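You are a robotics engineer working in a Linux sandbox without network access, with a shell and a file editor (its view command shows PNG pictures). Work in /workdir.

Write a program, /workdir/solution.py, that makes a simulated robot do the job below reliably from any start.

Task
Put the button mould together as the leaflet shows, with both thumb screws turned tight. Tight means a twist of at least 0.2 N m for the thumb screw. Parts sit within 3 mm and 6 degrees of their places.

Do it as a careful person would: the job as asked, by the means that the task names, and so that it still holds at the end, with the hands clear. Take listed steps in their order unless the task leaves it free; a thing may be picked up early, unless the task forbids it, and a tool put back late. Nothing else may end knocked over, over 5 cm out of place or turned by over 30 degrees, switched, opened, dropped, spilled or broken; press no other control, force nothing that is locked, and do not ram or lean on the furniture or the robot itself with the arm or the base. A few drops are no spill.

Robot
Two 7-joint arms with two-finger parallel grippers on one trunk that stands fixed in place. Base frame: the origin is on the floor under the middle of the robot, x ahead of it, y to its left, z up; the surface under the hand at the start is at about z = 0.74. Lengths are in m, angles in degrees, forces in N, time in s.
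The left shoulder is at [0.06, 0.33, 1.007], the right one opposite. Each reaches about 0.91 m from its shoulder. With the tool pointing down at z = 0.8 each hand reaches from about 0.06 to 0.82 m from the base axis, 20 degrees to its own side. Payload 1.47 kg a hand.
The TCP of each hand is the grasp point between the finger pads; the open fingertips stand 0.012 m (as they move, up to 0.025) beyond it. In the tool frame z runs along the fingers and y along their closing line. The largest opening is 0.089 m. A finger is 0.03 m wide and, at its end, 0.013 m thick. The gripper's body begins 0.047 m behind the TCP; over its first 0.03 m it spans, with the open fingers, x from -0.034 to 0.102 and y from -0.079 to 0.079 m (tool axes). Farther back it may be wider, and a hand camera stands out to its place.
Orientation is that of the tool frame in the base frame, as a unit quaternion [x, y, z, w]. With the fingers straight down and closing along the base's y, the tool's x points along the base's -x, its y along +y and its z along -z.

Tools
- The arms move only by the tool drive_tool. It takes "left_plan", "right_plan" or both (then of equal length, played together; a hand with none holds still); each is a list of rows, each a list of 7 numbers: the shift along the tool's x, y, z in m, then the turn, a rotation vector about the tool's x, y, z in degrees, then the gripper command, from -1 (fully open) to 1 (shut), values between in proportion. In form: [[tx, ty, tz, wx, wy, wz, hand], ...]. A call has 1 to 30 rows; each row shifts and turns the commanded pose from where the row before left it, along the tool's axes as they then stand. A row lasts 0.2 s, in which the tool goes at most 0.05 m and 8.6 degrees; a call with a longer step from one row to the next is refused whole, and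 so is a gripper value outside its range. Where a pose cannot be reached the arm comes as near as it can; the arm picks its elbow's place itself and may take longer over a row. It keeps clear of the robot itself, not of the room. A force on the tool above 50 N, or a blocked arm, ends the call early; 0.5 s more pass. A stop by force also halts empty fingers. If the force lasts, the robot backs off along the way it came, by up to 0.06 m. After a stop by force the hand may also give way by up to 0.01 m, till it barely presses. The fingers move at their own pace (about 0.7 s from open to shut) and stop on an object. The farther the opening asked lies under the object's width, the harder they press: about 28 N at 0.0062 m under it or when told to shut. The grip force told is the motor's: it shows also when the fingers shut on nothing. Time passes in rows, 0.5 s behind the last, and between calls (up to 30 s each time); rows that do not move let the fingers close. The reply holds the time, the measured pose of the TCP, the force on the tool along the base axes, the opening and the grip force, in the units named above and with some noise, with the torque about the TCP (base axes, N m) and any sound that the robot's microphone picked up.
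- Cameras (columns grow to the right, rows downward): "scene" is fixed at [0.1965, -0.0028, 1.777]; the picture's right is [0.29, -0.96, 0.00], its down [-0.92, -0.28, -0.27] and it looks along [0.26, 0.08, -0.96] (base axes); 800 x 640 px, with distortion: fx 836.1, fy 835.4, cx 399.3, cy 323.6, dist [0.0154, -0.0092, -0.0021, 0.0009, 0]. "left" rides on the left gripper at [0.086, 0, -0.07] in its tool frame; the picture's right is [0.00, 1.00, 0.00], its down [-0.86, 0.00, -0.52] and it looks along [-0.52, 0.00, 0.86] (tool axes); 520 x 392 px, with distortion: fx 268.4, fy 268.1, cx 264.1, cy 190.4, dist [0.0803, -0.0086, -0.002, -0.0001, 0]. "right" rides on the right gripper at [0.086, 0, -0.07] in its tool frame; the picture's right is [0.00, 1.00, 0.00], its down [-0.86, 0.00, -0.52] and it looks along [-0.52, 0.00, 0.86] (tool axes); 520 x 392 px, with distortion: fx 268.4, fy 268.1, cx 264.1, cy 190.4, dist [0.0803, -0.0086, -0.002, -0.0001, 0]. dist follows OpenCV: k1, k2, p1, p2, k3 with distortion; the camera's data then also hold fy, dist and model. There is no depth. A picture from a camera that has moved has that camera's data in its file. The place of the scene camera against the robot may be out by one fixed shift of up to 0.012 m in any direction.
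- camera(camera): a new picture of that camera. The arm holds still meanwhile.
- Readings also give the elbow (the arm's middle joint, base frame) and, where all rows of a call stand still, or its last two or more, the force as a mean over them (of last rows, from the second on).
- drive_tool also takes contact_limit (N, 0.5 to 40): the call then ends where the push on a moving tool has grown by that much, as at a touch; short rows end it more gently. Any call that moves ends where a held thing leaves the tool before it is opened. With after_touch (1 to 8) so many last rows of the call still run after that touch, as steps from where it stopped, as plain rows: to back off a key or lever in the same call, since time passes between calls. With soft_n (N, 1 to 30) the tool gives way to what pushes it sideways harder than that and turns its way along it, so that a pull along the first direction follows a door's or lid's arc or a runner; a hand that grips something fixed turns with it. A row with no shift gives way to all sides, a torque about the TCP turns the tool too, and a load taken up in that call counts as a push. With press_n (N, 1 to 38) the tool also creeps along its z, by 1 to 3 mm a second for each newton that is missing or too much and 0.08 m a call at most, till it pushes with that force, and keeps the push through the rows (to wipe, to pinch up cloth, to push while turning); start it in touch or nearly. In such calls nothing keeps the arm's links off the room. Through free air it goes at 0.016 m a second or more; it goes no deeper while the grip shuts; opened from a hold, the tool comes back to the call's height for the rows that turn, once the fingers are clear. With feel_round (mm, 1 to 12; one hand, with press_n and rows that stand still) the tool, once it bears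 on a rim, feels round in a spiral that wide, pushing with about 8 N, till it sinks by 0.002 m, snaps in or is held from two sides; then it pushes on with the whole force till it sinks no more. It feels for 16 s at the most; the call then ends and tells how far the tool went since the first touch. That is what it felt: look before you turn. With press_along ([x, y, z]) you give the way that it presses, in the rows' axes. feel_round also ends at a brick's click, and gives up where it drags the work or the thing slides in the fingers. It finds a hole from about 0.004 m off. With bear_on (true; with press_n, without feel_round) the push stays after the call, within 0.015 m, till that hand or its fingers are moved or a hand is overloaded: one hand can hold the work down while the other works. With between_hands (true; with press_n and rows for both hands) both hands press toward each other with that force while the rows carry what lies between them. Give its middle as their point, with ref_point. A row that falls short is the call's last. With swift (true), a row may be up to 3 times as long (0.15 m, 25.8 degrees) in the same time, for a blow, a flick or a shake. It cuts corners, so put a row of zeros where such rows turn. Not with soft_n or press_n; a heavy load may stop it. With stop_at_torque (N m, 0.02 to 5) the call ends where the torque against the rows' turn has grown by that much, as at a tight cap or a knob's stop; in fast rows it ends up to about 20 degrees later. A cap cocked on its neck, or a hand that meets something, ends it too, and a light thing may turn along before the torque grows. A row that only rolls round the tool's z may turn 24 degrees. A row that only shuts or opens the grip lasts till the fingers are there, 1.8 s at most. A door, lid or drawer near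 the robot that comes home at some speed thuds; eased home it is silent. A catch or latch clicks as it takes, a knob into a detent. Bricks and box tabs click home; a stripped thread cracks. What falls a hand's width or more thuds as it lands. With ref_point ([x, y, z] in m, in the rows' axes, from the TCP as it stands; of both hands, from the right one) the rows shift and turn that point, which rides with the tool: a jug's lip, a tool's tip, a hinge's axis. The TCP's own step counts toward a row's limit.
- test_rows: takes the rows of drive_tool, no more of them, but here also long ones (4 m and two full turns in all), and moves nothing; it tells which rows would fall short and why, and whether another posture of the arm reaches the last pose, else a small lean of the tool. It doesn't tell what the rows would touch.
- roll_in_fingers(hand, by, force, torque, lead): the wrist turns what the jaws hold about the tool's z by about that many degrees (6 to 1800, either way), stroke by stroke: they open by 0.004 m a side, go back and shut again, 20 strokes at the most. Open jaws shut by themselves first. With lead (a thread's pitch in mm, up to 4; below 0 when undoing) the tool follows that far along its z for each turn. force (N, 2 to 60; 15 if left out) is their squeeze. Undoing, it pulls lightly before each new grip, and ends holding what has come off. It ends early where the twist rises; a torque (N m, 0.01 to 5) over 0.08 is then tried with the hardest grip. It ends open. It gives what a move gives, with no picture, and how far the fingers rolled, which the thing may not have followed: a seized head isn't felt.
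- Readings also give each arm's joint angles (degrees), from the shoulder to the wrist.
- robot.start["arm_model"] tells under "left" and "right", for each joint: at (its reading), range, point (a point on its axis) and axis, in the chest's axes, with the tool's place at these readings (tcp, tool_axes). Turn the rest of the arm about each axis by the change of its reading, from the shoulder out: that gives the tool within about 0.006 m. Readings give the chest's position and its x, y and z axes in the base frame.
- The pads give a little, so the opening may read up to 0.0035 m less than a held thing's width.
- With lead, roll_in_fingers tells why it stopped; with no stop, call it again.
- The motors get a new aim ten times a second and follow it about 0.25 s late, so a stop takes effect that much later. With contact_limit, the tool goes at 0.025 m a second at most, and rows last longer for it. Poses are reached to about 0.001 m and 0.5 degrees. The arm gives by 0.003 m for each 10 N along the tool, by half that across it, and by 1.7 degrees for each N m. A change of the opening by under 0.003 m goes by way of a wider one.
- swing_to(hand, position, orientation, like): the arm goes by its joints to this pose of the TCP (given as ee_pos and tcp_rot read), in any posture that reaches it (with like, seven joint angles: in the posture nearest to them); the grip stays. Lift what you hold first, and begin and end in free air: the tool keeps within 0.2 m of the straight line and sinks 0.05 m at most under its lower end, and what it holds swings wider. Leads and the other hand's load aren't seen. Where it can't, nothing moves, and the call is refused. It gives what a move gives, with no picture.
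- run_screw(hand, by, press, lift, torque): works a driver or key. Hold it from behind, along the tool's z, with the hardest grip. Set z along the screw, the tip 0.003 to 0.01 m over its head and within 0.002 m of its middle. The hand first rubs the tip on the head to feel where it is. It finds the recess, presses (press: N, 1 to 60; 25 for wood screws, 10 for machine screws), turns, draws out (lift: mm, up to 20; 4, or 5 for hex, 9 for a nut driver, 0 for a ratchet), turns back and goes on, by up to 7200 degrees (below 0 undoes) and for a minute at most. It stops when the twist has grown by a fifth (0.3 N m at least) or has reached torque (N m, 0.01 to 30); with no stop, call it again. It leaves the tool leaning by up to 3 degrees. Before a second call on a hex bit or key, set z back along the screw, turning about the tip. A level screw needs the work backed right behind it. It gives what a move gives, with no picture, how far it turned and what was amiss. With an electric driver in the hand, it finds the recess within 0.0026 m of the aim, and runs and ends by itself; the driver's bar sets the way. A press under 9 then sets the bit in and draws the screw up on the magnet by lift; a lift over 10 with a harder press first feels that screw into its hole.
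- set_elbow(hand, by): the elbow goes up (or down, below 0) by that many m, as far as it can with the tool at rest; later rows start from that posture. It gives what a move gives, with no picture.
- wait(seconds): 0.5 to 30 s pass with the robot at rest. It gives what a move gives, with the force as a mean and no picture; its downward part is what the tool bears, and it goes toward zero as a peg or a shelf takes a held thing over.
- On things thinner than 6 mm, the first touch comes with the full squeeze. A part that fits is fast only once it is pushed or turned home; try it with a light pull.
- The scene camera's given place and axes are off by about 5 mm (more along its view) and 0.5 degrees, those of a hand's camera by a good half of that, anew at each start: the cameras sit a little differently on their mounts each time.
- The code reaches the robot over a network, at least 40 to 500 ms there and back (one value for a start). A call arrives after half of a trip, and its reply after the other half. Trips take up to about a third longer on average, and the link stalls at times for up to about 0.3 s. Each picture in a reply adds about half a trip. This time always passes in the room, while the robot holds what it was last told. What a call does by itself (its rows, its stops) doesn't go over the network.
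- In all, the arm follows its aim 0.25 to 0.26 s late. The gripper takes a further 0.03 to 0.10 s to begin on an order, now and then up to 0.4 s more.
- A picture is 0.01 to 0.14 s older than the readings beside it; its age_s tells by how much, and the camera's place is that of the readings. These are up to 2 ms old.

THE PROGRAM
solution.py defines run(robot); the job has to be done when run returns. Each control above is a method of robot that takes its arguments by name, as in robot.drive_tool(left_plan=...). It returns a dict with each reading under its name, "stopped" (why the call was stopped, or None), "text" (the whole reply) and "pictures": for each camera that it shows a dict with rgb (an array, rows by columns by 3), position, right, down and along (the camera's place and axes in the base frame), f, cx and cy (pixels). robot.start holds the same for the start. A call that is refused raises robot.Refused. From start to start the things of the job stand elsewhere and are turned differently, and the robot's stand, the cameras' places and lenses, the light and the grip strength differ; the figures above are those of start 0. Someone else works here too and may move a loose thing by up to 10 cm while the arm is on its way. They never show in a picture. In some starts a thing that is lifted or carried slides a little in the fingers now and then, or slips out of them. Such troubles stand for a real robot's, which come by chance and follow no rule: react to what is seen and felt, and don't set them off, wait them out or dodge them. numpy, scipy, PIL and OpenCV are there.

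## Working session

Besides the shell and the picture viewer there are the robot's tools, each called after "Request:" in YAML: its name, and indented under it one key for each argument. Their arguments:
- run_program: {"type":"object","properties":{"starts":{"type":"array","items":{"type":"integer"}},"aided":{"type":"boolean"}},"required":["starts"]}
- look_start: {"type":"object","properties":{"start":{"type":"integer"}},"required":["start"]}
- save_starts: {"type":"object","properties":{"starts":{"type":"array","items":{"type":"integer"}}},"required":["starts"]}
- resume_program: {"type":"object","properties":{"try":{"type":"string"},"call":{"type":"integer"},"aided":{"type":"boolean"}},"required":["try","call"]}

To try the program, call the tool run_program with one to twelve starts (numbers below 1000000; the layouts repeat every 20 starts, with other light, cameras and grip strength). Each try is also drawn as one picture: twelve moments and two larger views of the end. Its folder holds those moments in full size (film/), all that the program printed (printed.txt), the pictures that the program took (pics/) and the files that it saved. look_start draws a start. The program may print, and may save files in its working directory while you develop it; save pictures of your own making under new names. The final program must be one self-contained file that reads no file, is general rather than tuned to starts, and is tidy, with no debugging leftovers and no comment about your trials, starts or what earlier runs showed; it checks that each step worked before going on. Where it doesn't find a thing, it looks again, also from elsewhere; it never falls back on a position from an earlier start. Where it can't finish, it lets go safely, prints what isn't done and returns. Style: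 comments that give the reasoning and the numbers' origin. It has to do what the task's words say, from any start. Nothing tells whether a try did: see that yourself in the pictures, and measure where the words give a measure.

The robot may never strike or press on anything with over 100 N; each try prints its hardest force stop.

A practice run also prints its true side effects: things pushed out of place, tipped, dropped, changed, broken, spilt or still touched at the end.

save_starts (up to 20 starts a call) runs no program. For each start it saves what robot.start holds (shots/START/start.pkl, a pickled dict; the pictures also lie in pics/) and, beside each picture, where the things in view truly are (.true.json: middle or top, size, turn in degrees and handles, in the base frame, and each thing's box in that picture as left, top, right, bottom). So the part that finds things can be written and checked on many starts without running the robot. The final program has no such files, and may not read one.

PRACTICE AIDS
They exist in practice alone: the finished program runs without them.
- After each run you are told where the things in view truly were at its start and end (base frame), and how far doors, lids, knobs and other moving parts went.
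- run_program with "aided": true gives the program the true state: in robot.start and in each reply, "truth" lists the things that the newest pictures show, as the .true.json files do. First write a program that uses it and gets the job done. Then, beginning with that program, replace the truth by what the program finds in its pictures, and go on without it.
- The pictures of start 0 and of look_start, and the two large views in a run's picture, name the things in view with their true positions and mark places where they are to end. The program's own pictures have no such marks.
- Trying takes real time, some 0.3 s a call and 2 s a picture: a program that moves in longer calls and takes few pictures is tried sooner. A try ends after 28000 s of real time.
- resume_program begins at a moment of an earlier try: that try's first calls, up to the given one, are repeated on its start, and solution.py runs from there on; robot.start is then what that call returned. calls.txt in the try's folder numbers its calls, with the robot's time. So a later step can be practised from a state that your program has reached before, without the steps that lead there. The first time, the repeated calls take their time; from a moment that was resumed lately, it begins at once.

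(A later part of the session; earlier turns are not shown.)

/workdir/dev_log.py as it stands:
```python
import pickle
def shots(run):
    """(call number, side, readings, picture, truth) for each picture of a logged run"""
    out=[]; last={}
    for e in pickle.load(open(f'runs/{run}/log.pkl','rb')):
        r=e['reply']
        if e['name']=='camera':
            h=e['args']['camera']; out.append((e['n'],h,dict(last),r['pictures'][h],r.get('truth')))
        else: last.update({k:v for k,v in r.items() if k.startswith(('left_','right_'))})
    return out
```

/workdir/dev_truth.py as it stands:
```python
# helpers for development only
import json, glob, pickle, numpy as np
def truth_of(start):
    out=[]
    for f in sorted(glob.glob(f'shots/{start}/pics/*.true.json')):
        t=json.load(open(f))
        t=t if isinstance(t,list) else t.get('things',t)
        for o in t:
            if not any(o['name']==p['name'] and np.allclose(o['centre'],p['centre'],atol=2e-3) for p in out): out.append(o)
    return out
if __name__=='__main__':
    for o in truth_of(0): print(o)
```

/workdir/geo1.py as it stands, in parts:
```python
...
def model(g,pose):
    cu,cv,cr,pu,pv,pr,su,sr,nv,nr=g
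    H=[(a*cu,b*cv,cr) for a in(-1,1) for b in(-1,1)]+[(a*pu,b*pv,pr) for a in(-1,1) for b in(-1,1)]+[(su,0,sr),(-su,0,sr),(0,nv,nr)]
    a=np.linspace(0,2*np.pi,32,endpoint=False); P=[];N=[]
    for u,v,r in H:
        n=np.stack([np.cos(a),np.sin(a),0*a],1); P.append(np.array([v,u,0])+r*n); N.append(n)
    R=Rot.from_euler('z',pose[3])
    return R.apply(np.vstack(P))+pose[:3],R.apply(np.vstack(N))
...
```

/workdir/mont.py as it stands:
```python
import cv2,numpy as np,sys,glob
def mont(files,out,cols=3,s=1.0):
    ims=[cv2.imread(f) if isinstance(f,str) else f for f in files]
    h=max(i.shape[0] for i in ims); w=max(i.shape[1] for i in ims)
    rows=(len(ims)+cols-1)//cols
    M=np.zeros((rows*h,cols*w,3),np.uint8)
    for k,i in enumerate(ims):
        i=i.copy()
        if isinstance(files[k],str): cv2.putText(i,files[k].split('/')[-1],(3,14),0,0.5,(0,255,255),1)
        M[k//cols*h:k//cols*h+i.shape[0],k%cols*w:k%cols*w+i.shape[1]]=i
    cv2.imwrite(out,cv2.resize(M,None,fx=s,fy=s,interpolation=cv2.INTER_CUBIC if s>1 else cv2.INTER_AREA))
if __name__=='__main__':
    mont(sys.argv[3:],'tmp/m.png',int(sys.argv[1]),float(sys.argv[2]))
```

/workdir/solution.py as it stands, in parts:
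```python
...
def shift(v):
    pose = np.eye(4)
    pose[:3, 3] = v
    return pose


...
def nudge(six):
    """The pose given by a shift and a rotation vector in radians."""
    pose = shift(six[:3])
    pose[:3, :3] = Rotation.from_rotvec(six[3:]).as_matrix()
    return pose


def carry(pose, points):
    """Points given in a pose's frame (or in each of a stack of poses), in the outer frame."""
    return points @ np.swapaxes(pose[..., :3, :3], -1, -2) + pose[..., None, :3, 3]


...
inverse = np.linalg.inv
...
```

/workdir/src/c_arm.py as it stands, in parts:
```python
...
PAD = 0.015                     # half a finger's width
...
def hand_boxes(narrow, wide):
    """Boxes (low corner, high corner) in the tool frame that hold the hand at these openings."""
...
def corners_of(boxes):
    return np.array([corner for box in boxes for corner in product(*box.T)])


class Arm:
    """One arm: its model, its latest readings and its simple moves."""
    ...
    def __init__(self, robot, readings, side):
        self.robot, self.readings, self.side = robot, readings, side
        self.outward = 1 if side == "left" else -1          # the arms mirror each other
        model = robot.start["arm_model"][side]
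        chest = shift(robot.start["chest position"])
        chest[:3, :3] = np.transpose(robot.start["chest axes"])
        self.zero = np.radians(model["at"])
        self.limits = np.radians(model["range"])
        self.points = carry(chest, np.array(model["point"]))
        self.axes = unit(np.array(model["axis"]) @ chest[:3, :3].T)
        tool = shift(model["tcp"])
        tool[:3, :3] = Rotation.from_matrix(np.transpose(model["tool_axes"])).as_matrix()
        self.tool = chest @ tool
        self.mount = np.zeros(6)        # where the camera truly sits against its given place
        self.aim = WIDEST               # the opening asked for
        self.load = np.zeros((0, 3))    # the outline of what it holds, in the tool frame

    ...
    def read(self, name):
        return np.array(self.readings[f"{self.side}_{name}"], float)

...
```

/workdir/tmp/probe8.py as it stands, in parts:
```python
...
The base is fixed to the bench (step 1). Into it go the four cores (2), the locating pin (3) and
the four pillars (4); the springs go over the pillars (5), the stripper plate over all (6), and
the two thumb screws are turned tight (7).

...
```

View /workdir/tmp/m.png

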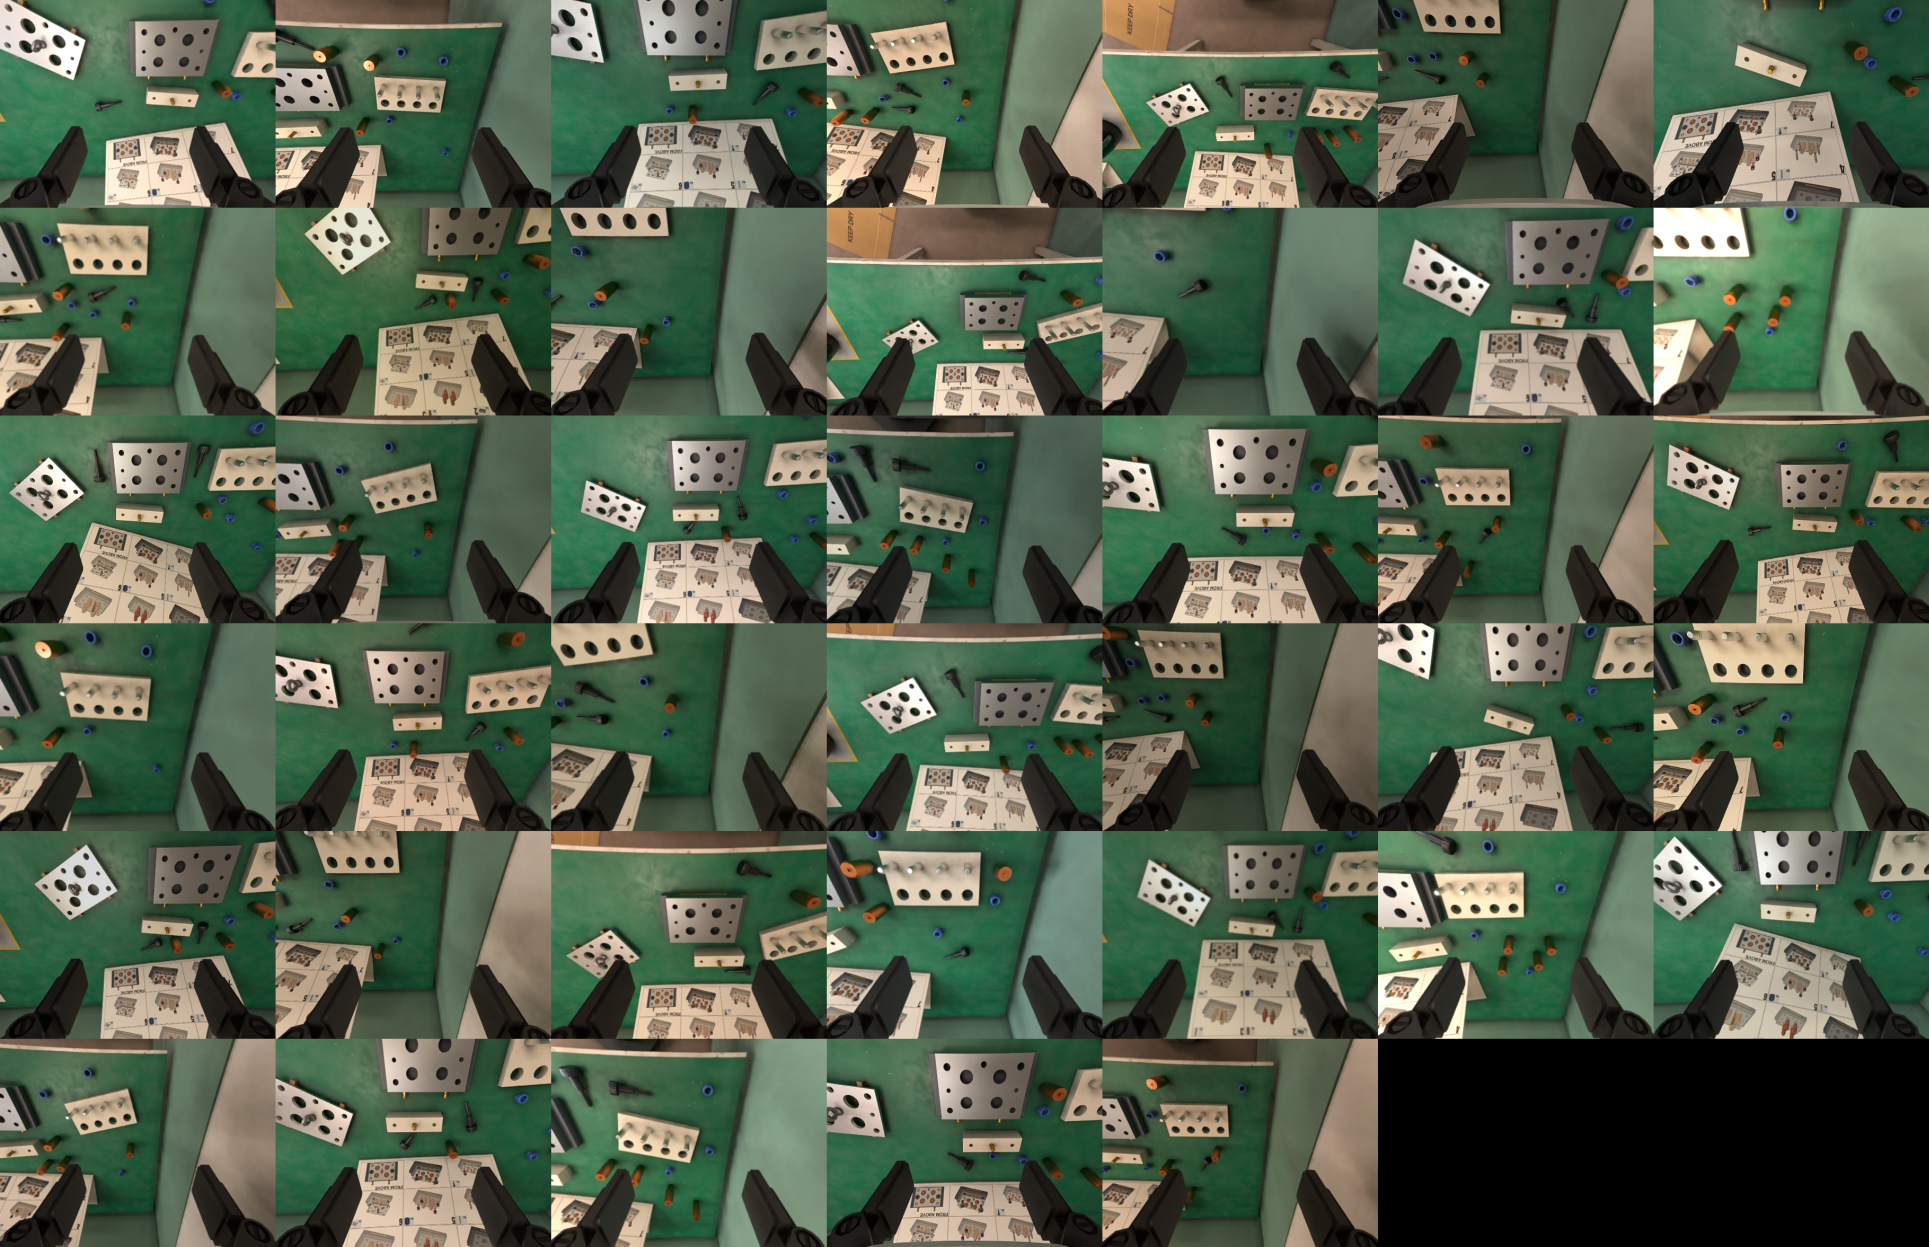

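```bash
cd /workdir; cat > src/f_view.py <<'EOF'


# ---------------------------------------------------------------- pictures

def ramp(value, low, high):
    return np.clip((value - low) / (high - low), 0, 1)


def paint(mask, points, value):
    cv2.fillConvexPoly(mask, cv2.convexHull(np.clip(points, -4000, 4000).round().astype(np.int32)), value)


class View:
    """A hand camera's picture.

    It is placed by the hand's own readings, not by the place that comes with it: for the right
    arm the two differ by 1.5 mm, more than a hole forgives.
    """

    def __init__(self, arm, picture):
        self.arm, self.tool, self.lens = arm, arm.pose, picture
        self.rgb = picture["rgb"].astype(np.float32)
        self.clear = np.ones(self.rgb.shape[:2], np.uint8)      # where the hand is not in the way
        knuckles = [((-PAD, -.07, -.085), (PAD, .07, -.05))]
        for box in [*hand_boxes(arm.opening, arm.opening)[2:], *np.array(knuckles)]:
            paint(self.clear, self.project(carry(self.tool, corners_of([box]))), 0)
        self.clear = cv2.erode(self.clear, np.ones((9, 9)))
        self.cues = self.colour_cues()

    def colour_cues(self):
        """Maps from 0 to 1 of each material. The green mat serves as the colour reference."""
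        red, green, blue = np.moveaxis(np.log(cv2.GaussianBlur(self.rgb, (0, 0), .7) + 6), -1, 0)
        greenest = np.where(self.clear, green - red, 0)
        mat = greenest > .7 * np.percentile(greenest, 95)
        # Scaled so that the mat reads 0 throughout; grey then reads warm 0.75 and cool 0.4.
        warm, cool, bright = (c - np.median(c[mat]) for c in (red - green, blue - green, red))
        dark = np.median(green[mat]) - green
        return {"mat": 1 - ramp(warm, .25, .45),
                "pale": np.minimum(ramp(bright, .2, .8), ramp(warm, .3, .6)),
                "copper": np.minimum(ramp(warm - cool, .6, .9), ramp(warm, .5, .8)),
                "blue": ramp(cool, .55, .8),
                "black": np.minimum.reduce([ramp(warm, .3, .55), ramp(dark, .1, .5), ramp(cool, .8, .6),
                                            ramp(warm - cool, .8, .55)])}

    def place(self, mount=None):
        return self.tool @ self.arm.camera @ nudge(self.arm.mount if mount is None else mount)

    def project(self, points, mount=None):
        """Pixels (column, row) of points in the base frame; OpenCV's lens model."""
        place = self.place(mount)
        x, y, z = np.moveaxis((points - place[:3, 3]) @ place[:3, :3], -1, 0)
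        x, y = x / np.maximum(z, 1e-4), y / np.maximum(z, 1e-4)
        k1, k2, p1, p2, k3 = self.lens["dist"]
        r2 = np.minimum(x * x + y * y, 2.5)             # beyond the picture's corners it would fold
        radial = 1 + r2 * (k1 + r2 * (k2 + r2 * k3))
        xy, xx, yy = np.clip(x * y, -2, 2), np.minimum(x * x, 2), np.minimum(y * y, 2)
        return np.stack([self.lens["f"] * (x * radial + 2 * p1 * xy + p2 * (r2 + 2 * xx)) + self.lens["cx"],
                         self.lens["fy"] * (y * radial + 2 * p2 * xy + p1 * (r2 + 2 * yy)) + self.lens["cy"]],
                        -1)

    def sample(self, image, pixels):
        """An image's values at pixels in a two-dimensional array; 0 outside the picture."""
        return cv2.remap(image.astype(np.float32), np.clip(pixels, -9, 999).astype(np.float32), None,
                         cv2.INTER_LINEAR)
EOF
python3 - <<'EOF'
s=open('src/c_arm.py').read()
s=s.replace('''        self.mount = np.zeros(6)        # where the camera truly sits against its given place
''','''        picture = robot.start["pictures"][side]
        camera = shift(picture["position"])
        camera[:3, :3] = Rotation.from_matrix(
            np.transpose([picture[axis] for axis in ("right", "down", "along")])).as_matrix()
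        self.camera = inverse(self.pose) @ camera       # its given place in the tool frame
        self.mount = np.zeros(6)        # where it truly sits against that
''')
open('src/c_arm.py','w').write(s)
EOF
cat > build.py <<'EOF'
import glob,sys
def source(): return ''.join(open(f).read() for f in sorted(glob.glob('/workdir/src/?_*.py')))
def load():
    import types
    open('/workdir/tmp/built.py','w').write(source()); sys.path.insert(0,'/workdir/tmp')
    import built; return built
if __name__=='__main__':
    open('/workdir/solution.py','w').write(source()+(open('/workdir/harness.py').read() if 'dev' in sys.argv else ''))
EOF
cat > tmp/t2.py <<'EOF'
import sys; sys.path.insert(0,'/workdir')
import build; S=build.load()
import pickle,numpy as np,types,cv2
from mont import mont
from dev_log import shots
def startviews(s):
    r=pickle.load(open(f'shots/{s}/start.pkl','rb')); rob=types.SimpleNamespace(start=r)
    return [S.View(S.Arm(rob,dict(r),h),r['pictures'][h]) for h in('left','right')]
def show(v):
    c=v.cues; im=np.zeros(v.rgb.shape); 
    for k,col in dict(mat=(0,90,0),pale=(150,150,150),copper=(0,110,255),blue=(255,60,0),black=(200,0,200)).items(): im+=c[k][...,None]*col
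    im[v.clear==0]=im[v.clear==0]*.3+30
    return np.clip(im,0,255).astype(np.uint8)
if __name__=='__main__':
    ims=[]
    for s,k in [(1,0),(2,1),(11,0),(13,0),(17,0),(31,0),(8,1),(25,0)]:
        v=startviews(s)[k]; ims+=[v.rgb[...,::-1].astype(np.uint8),show(v)]
    r=pickle.load(open(f'shots/0/start.pkl','rb')); rob=types.SimpleNamespace(start=r); L=shots('008_start0')
    for i in [19,25,31,33,55,86]:
        n,h,rd,p,t=L[i]; a=S.Arm(rob,dict(r),h); a.readings=rd; v=S.View(a,p); ims+=[v.rgb[...,::-1].astype(np.uint8),show(v)]
    mont(ims,'tmp/m.png',6,.62)
EOF
python3 tmp/t2.py
```

```text
(no output)
```

View /workdir/tmp/m.png

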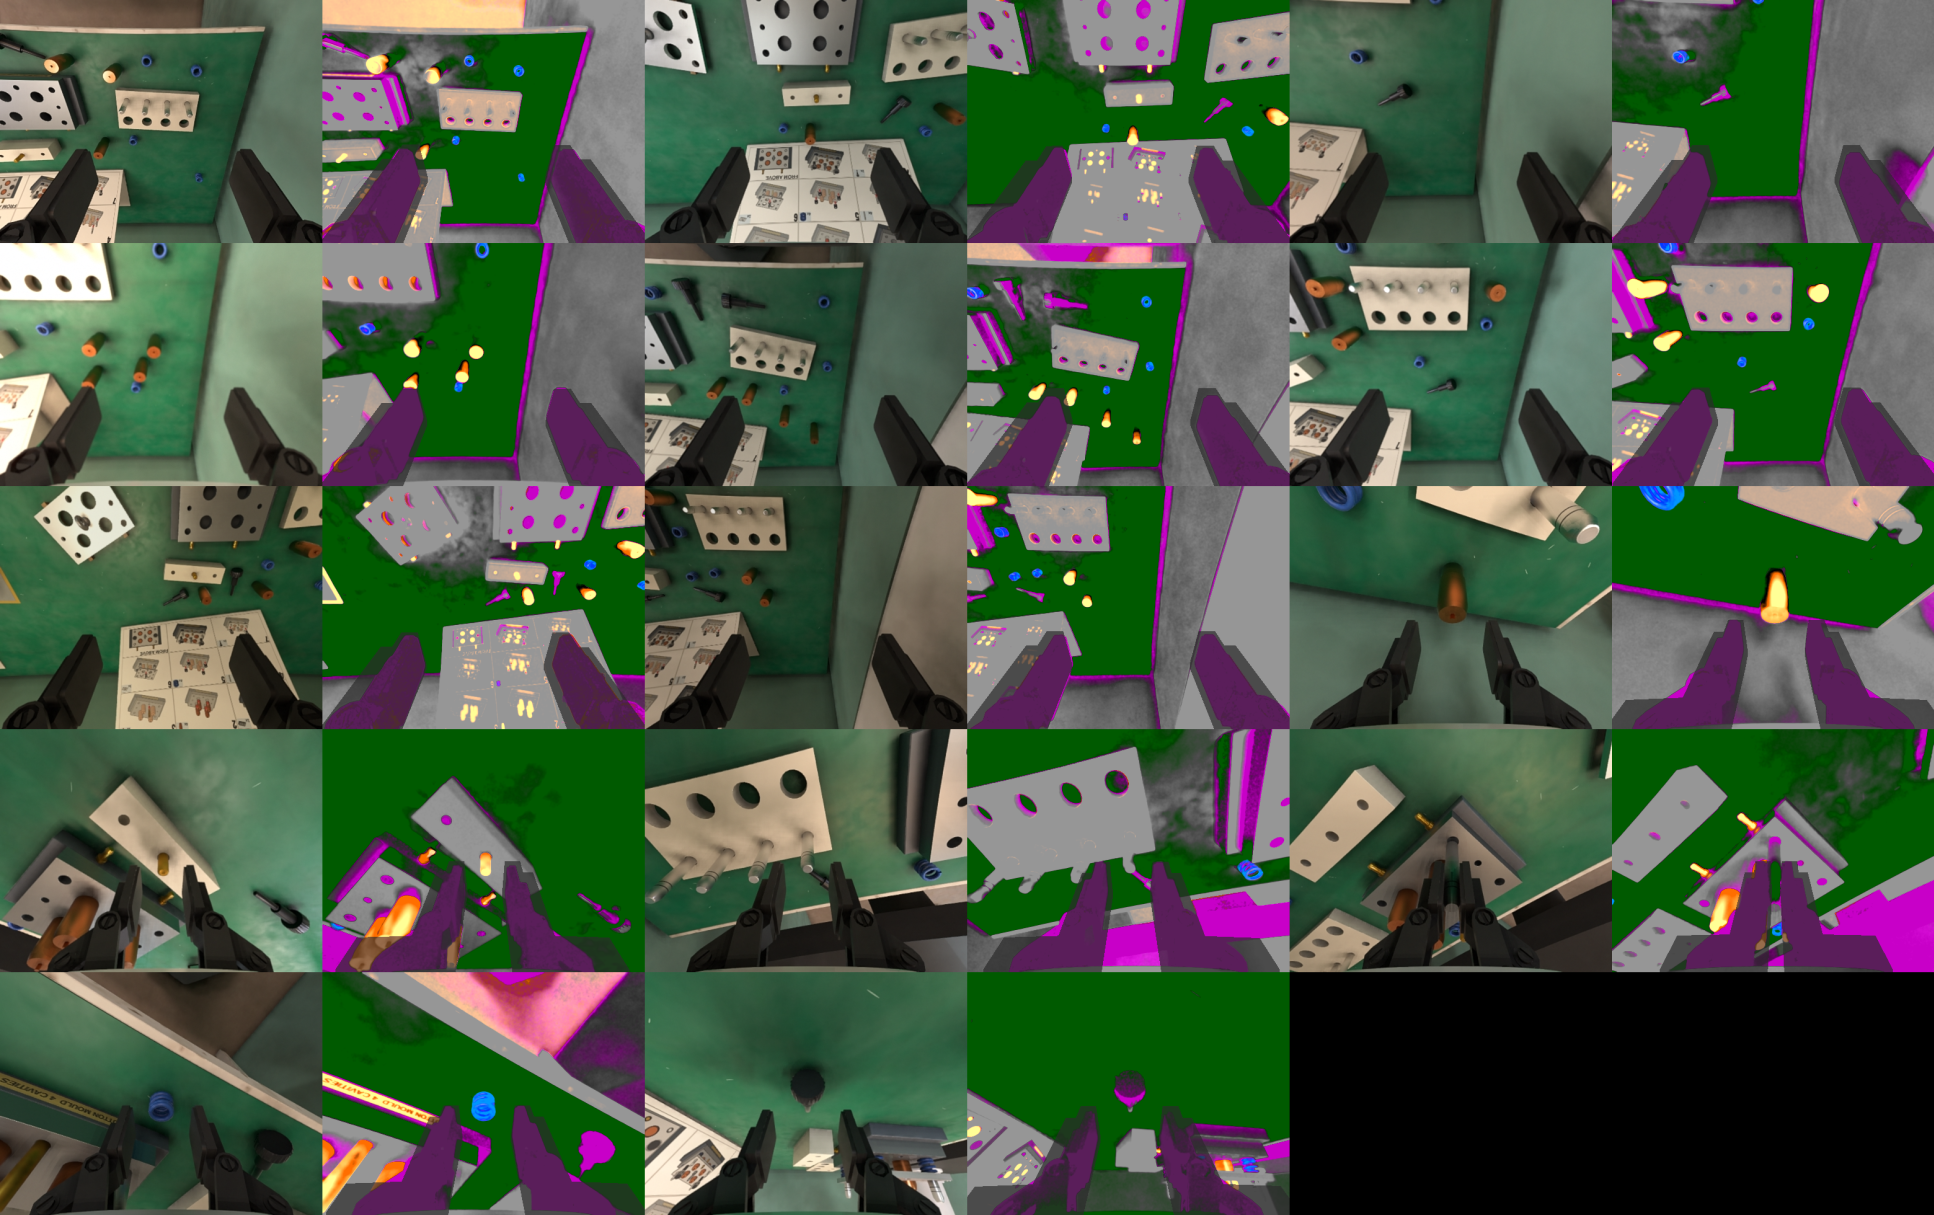

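```bash
cd /workdir; cat > tmp/t3.py <<'EOF'
import sys; sys.path.insert(0,'/workdir'); sys.path.insert(0,'/workdir/tmp')
from t2 import *
from dev_truth import truth_of
import matplotlib; matplotlib.use('Agg'); import matplotlib.pyplot as plt
D={k:[] for k in['mat','sheen','finger','plate','rack','core','spring','screw','pin']}
for s in range(40):
    T=truth_of(s)
    for v in startviews(s):
        L=np.log(cv2.GaussianBlur(v.rgb,(0,0),.7)+6); F=np.dstack([L[...,0]-L[...,1],L[...,2]-L[...,1],L[...,1]])
        g=np.where(v.clear,-F[...,0],0); mat=g>.7*np.percentile(g,95); m=np.median(F[mat],0); D['mat'].append([*m,*m])
        fin=(cv2.dilate(v.clear,np.ones((45,45)))==0)&(L[...,1]<4); D['finger'].append([*np.median(F[fin],0),*m])
        def add(k,P):
            uv=v.project(np.array(P)).round().astype(int)
            if (uv>3).all() and (uv<[516,388]).all() and v.clear[uv[:,1],uv[:,0]].all(): D[k].append([*np.median(F[uv[:,1],uv[:,0]],0),*m])
        for t in T:
            c=np.array(t['centre']); ring=lambda r,z:[c+[r*np.cos(a),r*np.sin(a),z] for a in np.arange(8)*.785]
            if t['name']=='copper core': add('core',ring(.006,.029))
            if t['name']=='die spring': add('spring',ring(.007,.008))
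            if t['name']=='stripper plate': add('plate',ring(.055,-.015))
            if t['name']=='guide pillar': add('rack',[c+[.025,0,-.02]])
            if t['name']=='thumb screw': add('screw',ring(.002,0))
            if t['name']=='brass locating pin': add('pin',ring(.001,.027))
fig,ax=plt.subplots(1,3,figsize=(19,7))
for k,d in D.items():
    if not d: continue
    d=np.array(d); ax[0].plot(d[:,0],d[:,1],'.',label=k); ax[1].plot(d[:,0]-d[:,3],d[:,1]-d[:,4],'.'); ax[2].plot(d[:,0],d[:,2]-d[:,5],'.')
ax[0].legend(); [a.grid() for a in ax]; ax[0].set_title('abs warm/cool'); ax[1].set_title('rel'); ax[2].set_title('abs warm / rel log G'); plt.tight_layout(); plt.savefig('tmp/m.png',dpi=90)
EOF
python3 tmp/t3.py 2>&1 | tail -3
```

```text
    import matplotlib; matplotlib.use('Agg'); import matplotlib.pyplot as plt
    ^^^^^^^^^^^^^^^^^
ModuleNotFoundError: No module named 'matplotlib'
```

View /workdir/tmp/m.png

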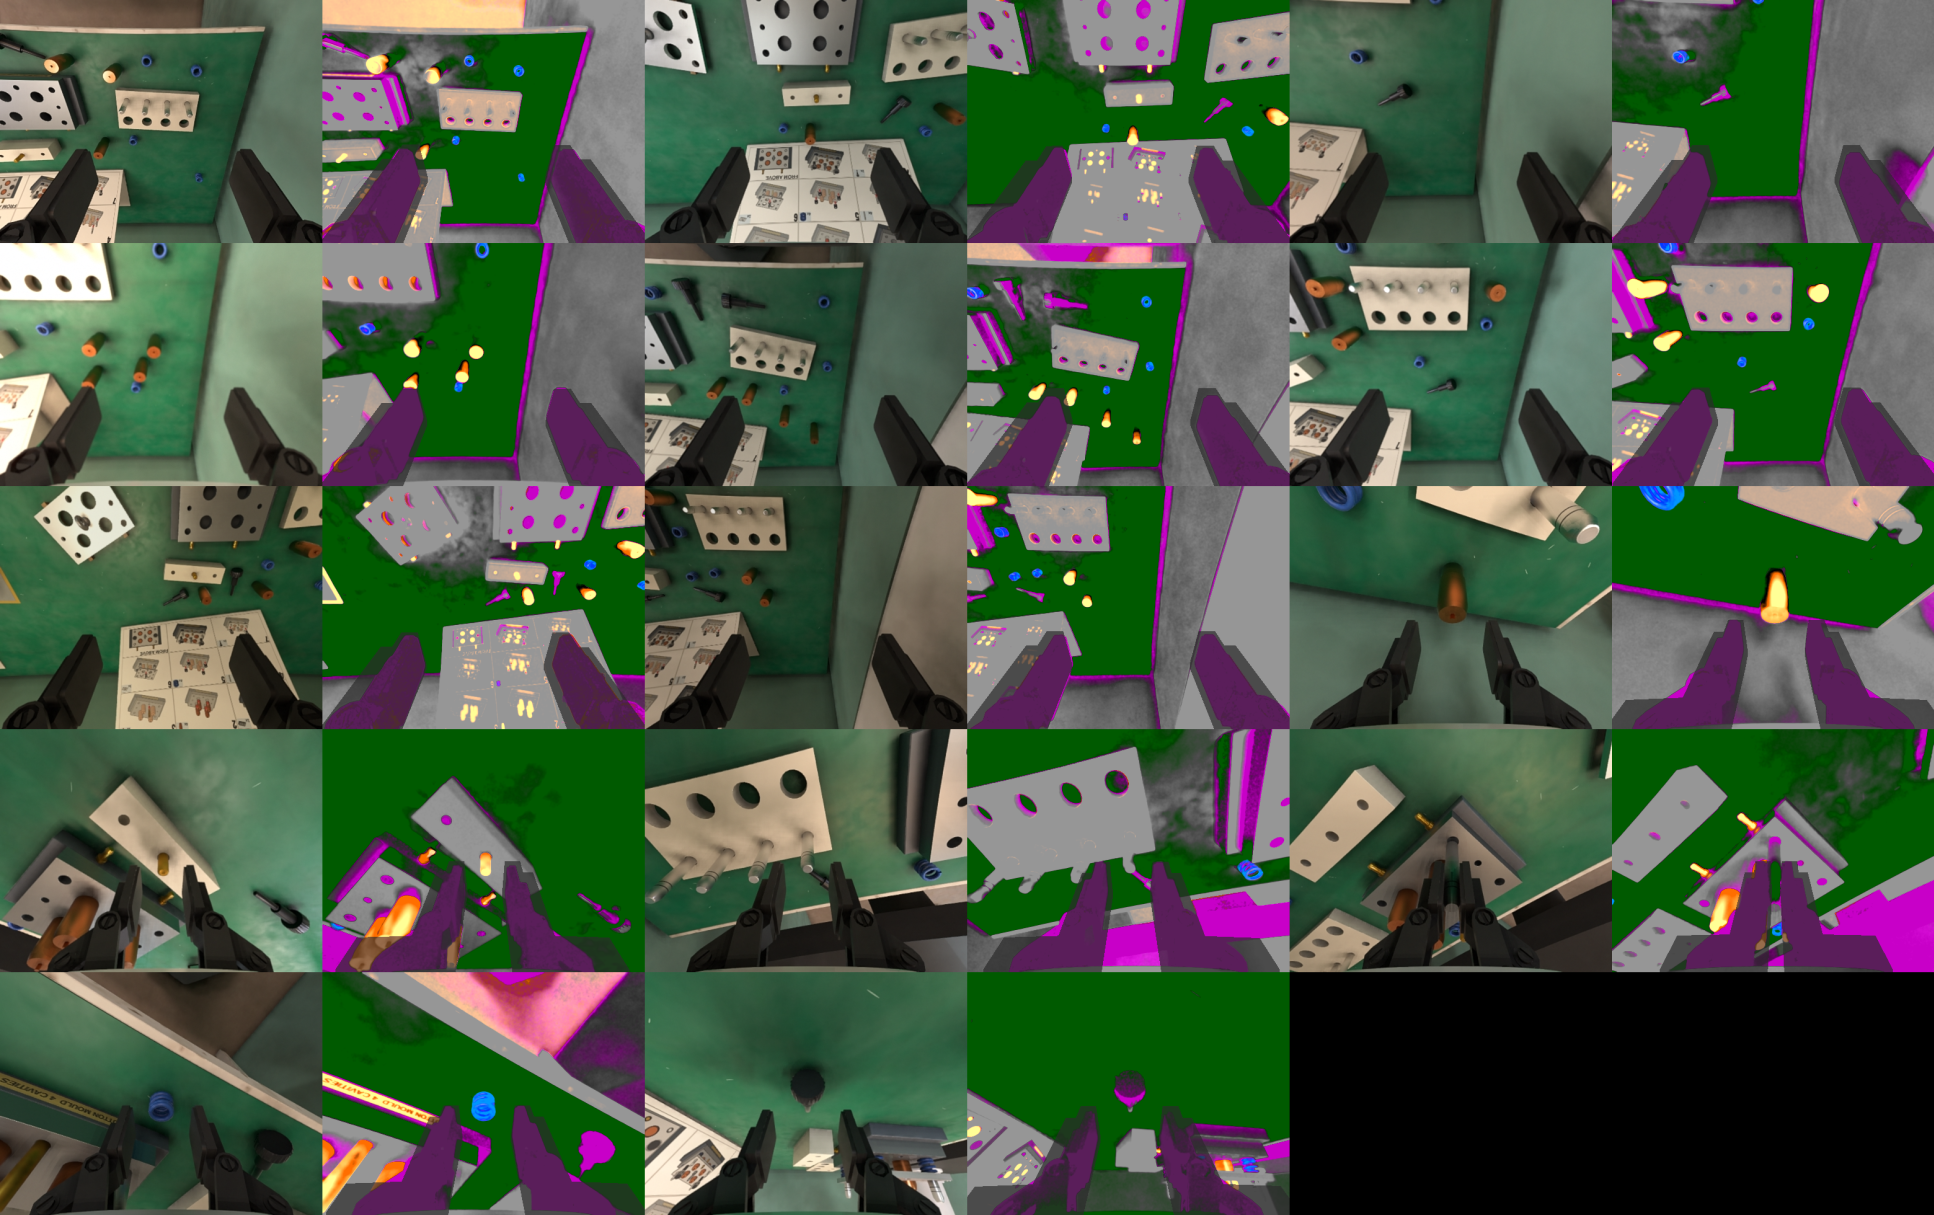

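```bash
cd /workdir; python3 - <<'EOF'
s=open('tmp/t3.py').read()
s=s.replace("import matplotlib; matplotlib.use('Agg'); import matplotlib.pyplot as plt\n","")
s=s[:s.index('fig,ax')]+'''
np.set_printoptions(precision=2,suppress=True,linewidth=200)
for k,d in D.items():
    if not d: continue
    d=np.array(d); P=lambda x:np.percentile(x,[0,5,50,95,100])
    print(f'{k:7}{len(d):4} warm',P(d[:,0]),'cool',P(d[:,1]),'relG',P(d[:,2]-d[:,5]),'relwarm',P(d[:,0]-d[:,3]),'G',P(d[:,2]))
'''
open('tmp/t3.py','w').write(s)
EOF
python3 tmp/t3.py
```

```text
mat      80 warm [-0.81 -0.79 -0.72 -0.66 -0.63] cool [-0.49 -0.44 -0.4  -0.34 -0.31] relG [0. 0. 0. 0. 0.] relwarm [0. 0. 0. 0. 0.] G [4.13 4.32 4.49 4.7  4.86]
finger   80 warm [-0.    0.03  0.08  0.13  0.15] cool [-0.25 -0.19 -0.14 -0.08 -0.05] relG [-1.21 -1.1  -0.94 -0.82 -0.75] relwarm [0.74 0.76 0.8  0.84 0.89] G [3.08 3.33 3.56 3.77 3.82]
plate    23 warm [-0.    0.    0.05  0.1   0.12] cool [-0.12 -0.12 -0.08 -0.03 -0.  ] relG [0.68 0.73 0.83 0.98 1.05] relwarm [0.71 0.74 0.78 0.8  0.82] G [5.18 5.25 5.37 5.47 5.51]
rack    225 warm [-0.19  0.05  0.12  0.17  0.17] cool [-0.3  -0.22 -0.19 -0.14  0.  ] relG [-0.25  0.33  0.71  0.84  0.87] relwarm [0.57 0.75 0.83 0.87 0.93] G [4.24 4.84 5.19 5.42 5.56]
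core    187 warm [-0.01  0.33  0.58  0.66  0.7 ] cool [-0.84 -0.75 -0.67 -0.51 -0.2 ] relG [-0.66 -0.41 -0.21  0.26  0.95] relwarm [0.75 1.03 1.3  1.37 1.46] G [3.48 4.03 4.31 4.82 5.38]
spring  203 warm [-0.76 -0.56 -0.36 -0.23 -0.16] cool [-0.26  0.16  0.37  0.46  0.55] relG [-0.92 -0.5  -0.25 -0.06  0.13] relwarm [-0.04  0.17  0.36  0.47  0.52] G [3.37 3.86 4.24 4.53 4.99]
screw   110 warm [-0.57 -0.22  0.01  0.12  0.16] cool [-0.36 -0.24 -0.11 -0.02  0.03] relG [-1.24 -1.12 -0.76 -0.13  0.03] relwarm [0.16 0.5  0.72 0.82 0.85] G [3.21 3.37 3.75 4.4  4.77]
pin      55 warm [-0.46  0.    0.28  0.35  0.37] cool [-1.46 -1.29 -0.9  -0.29 -0.17] relG [-0.22 -0.09  0.17  0.67  0.79] relwarm [0.26 0.7  1.   1.08 1.09] G [4.21 4.32 4.71 5.12 5.43]
```

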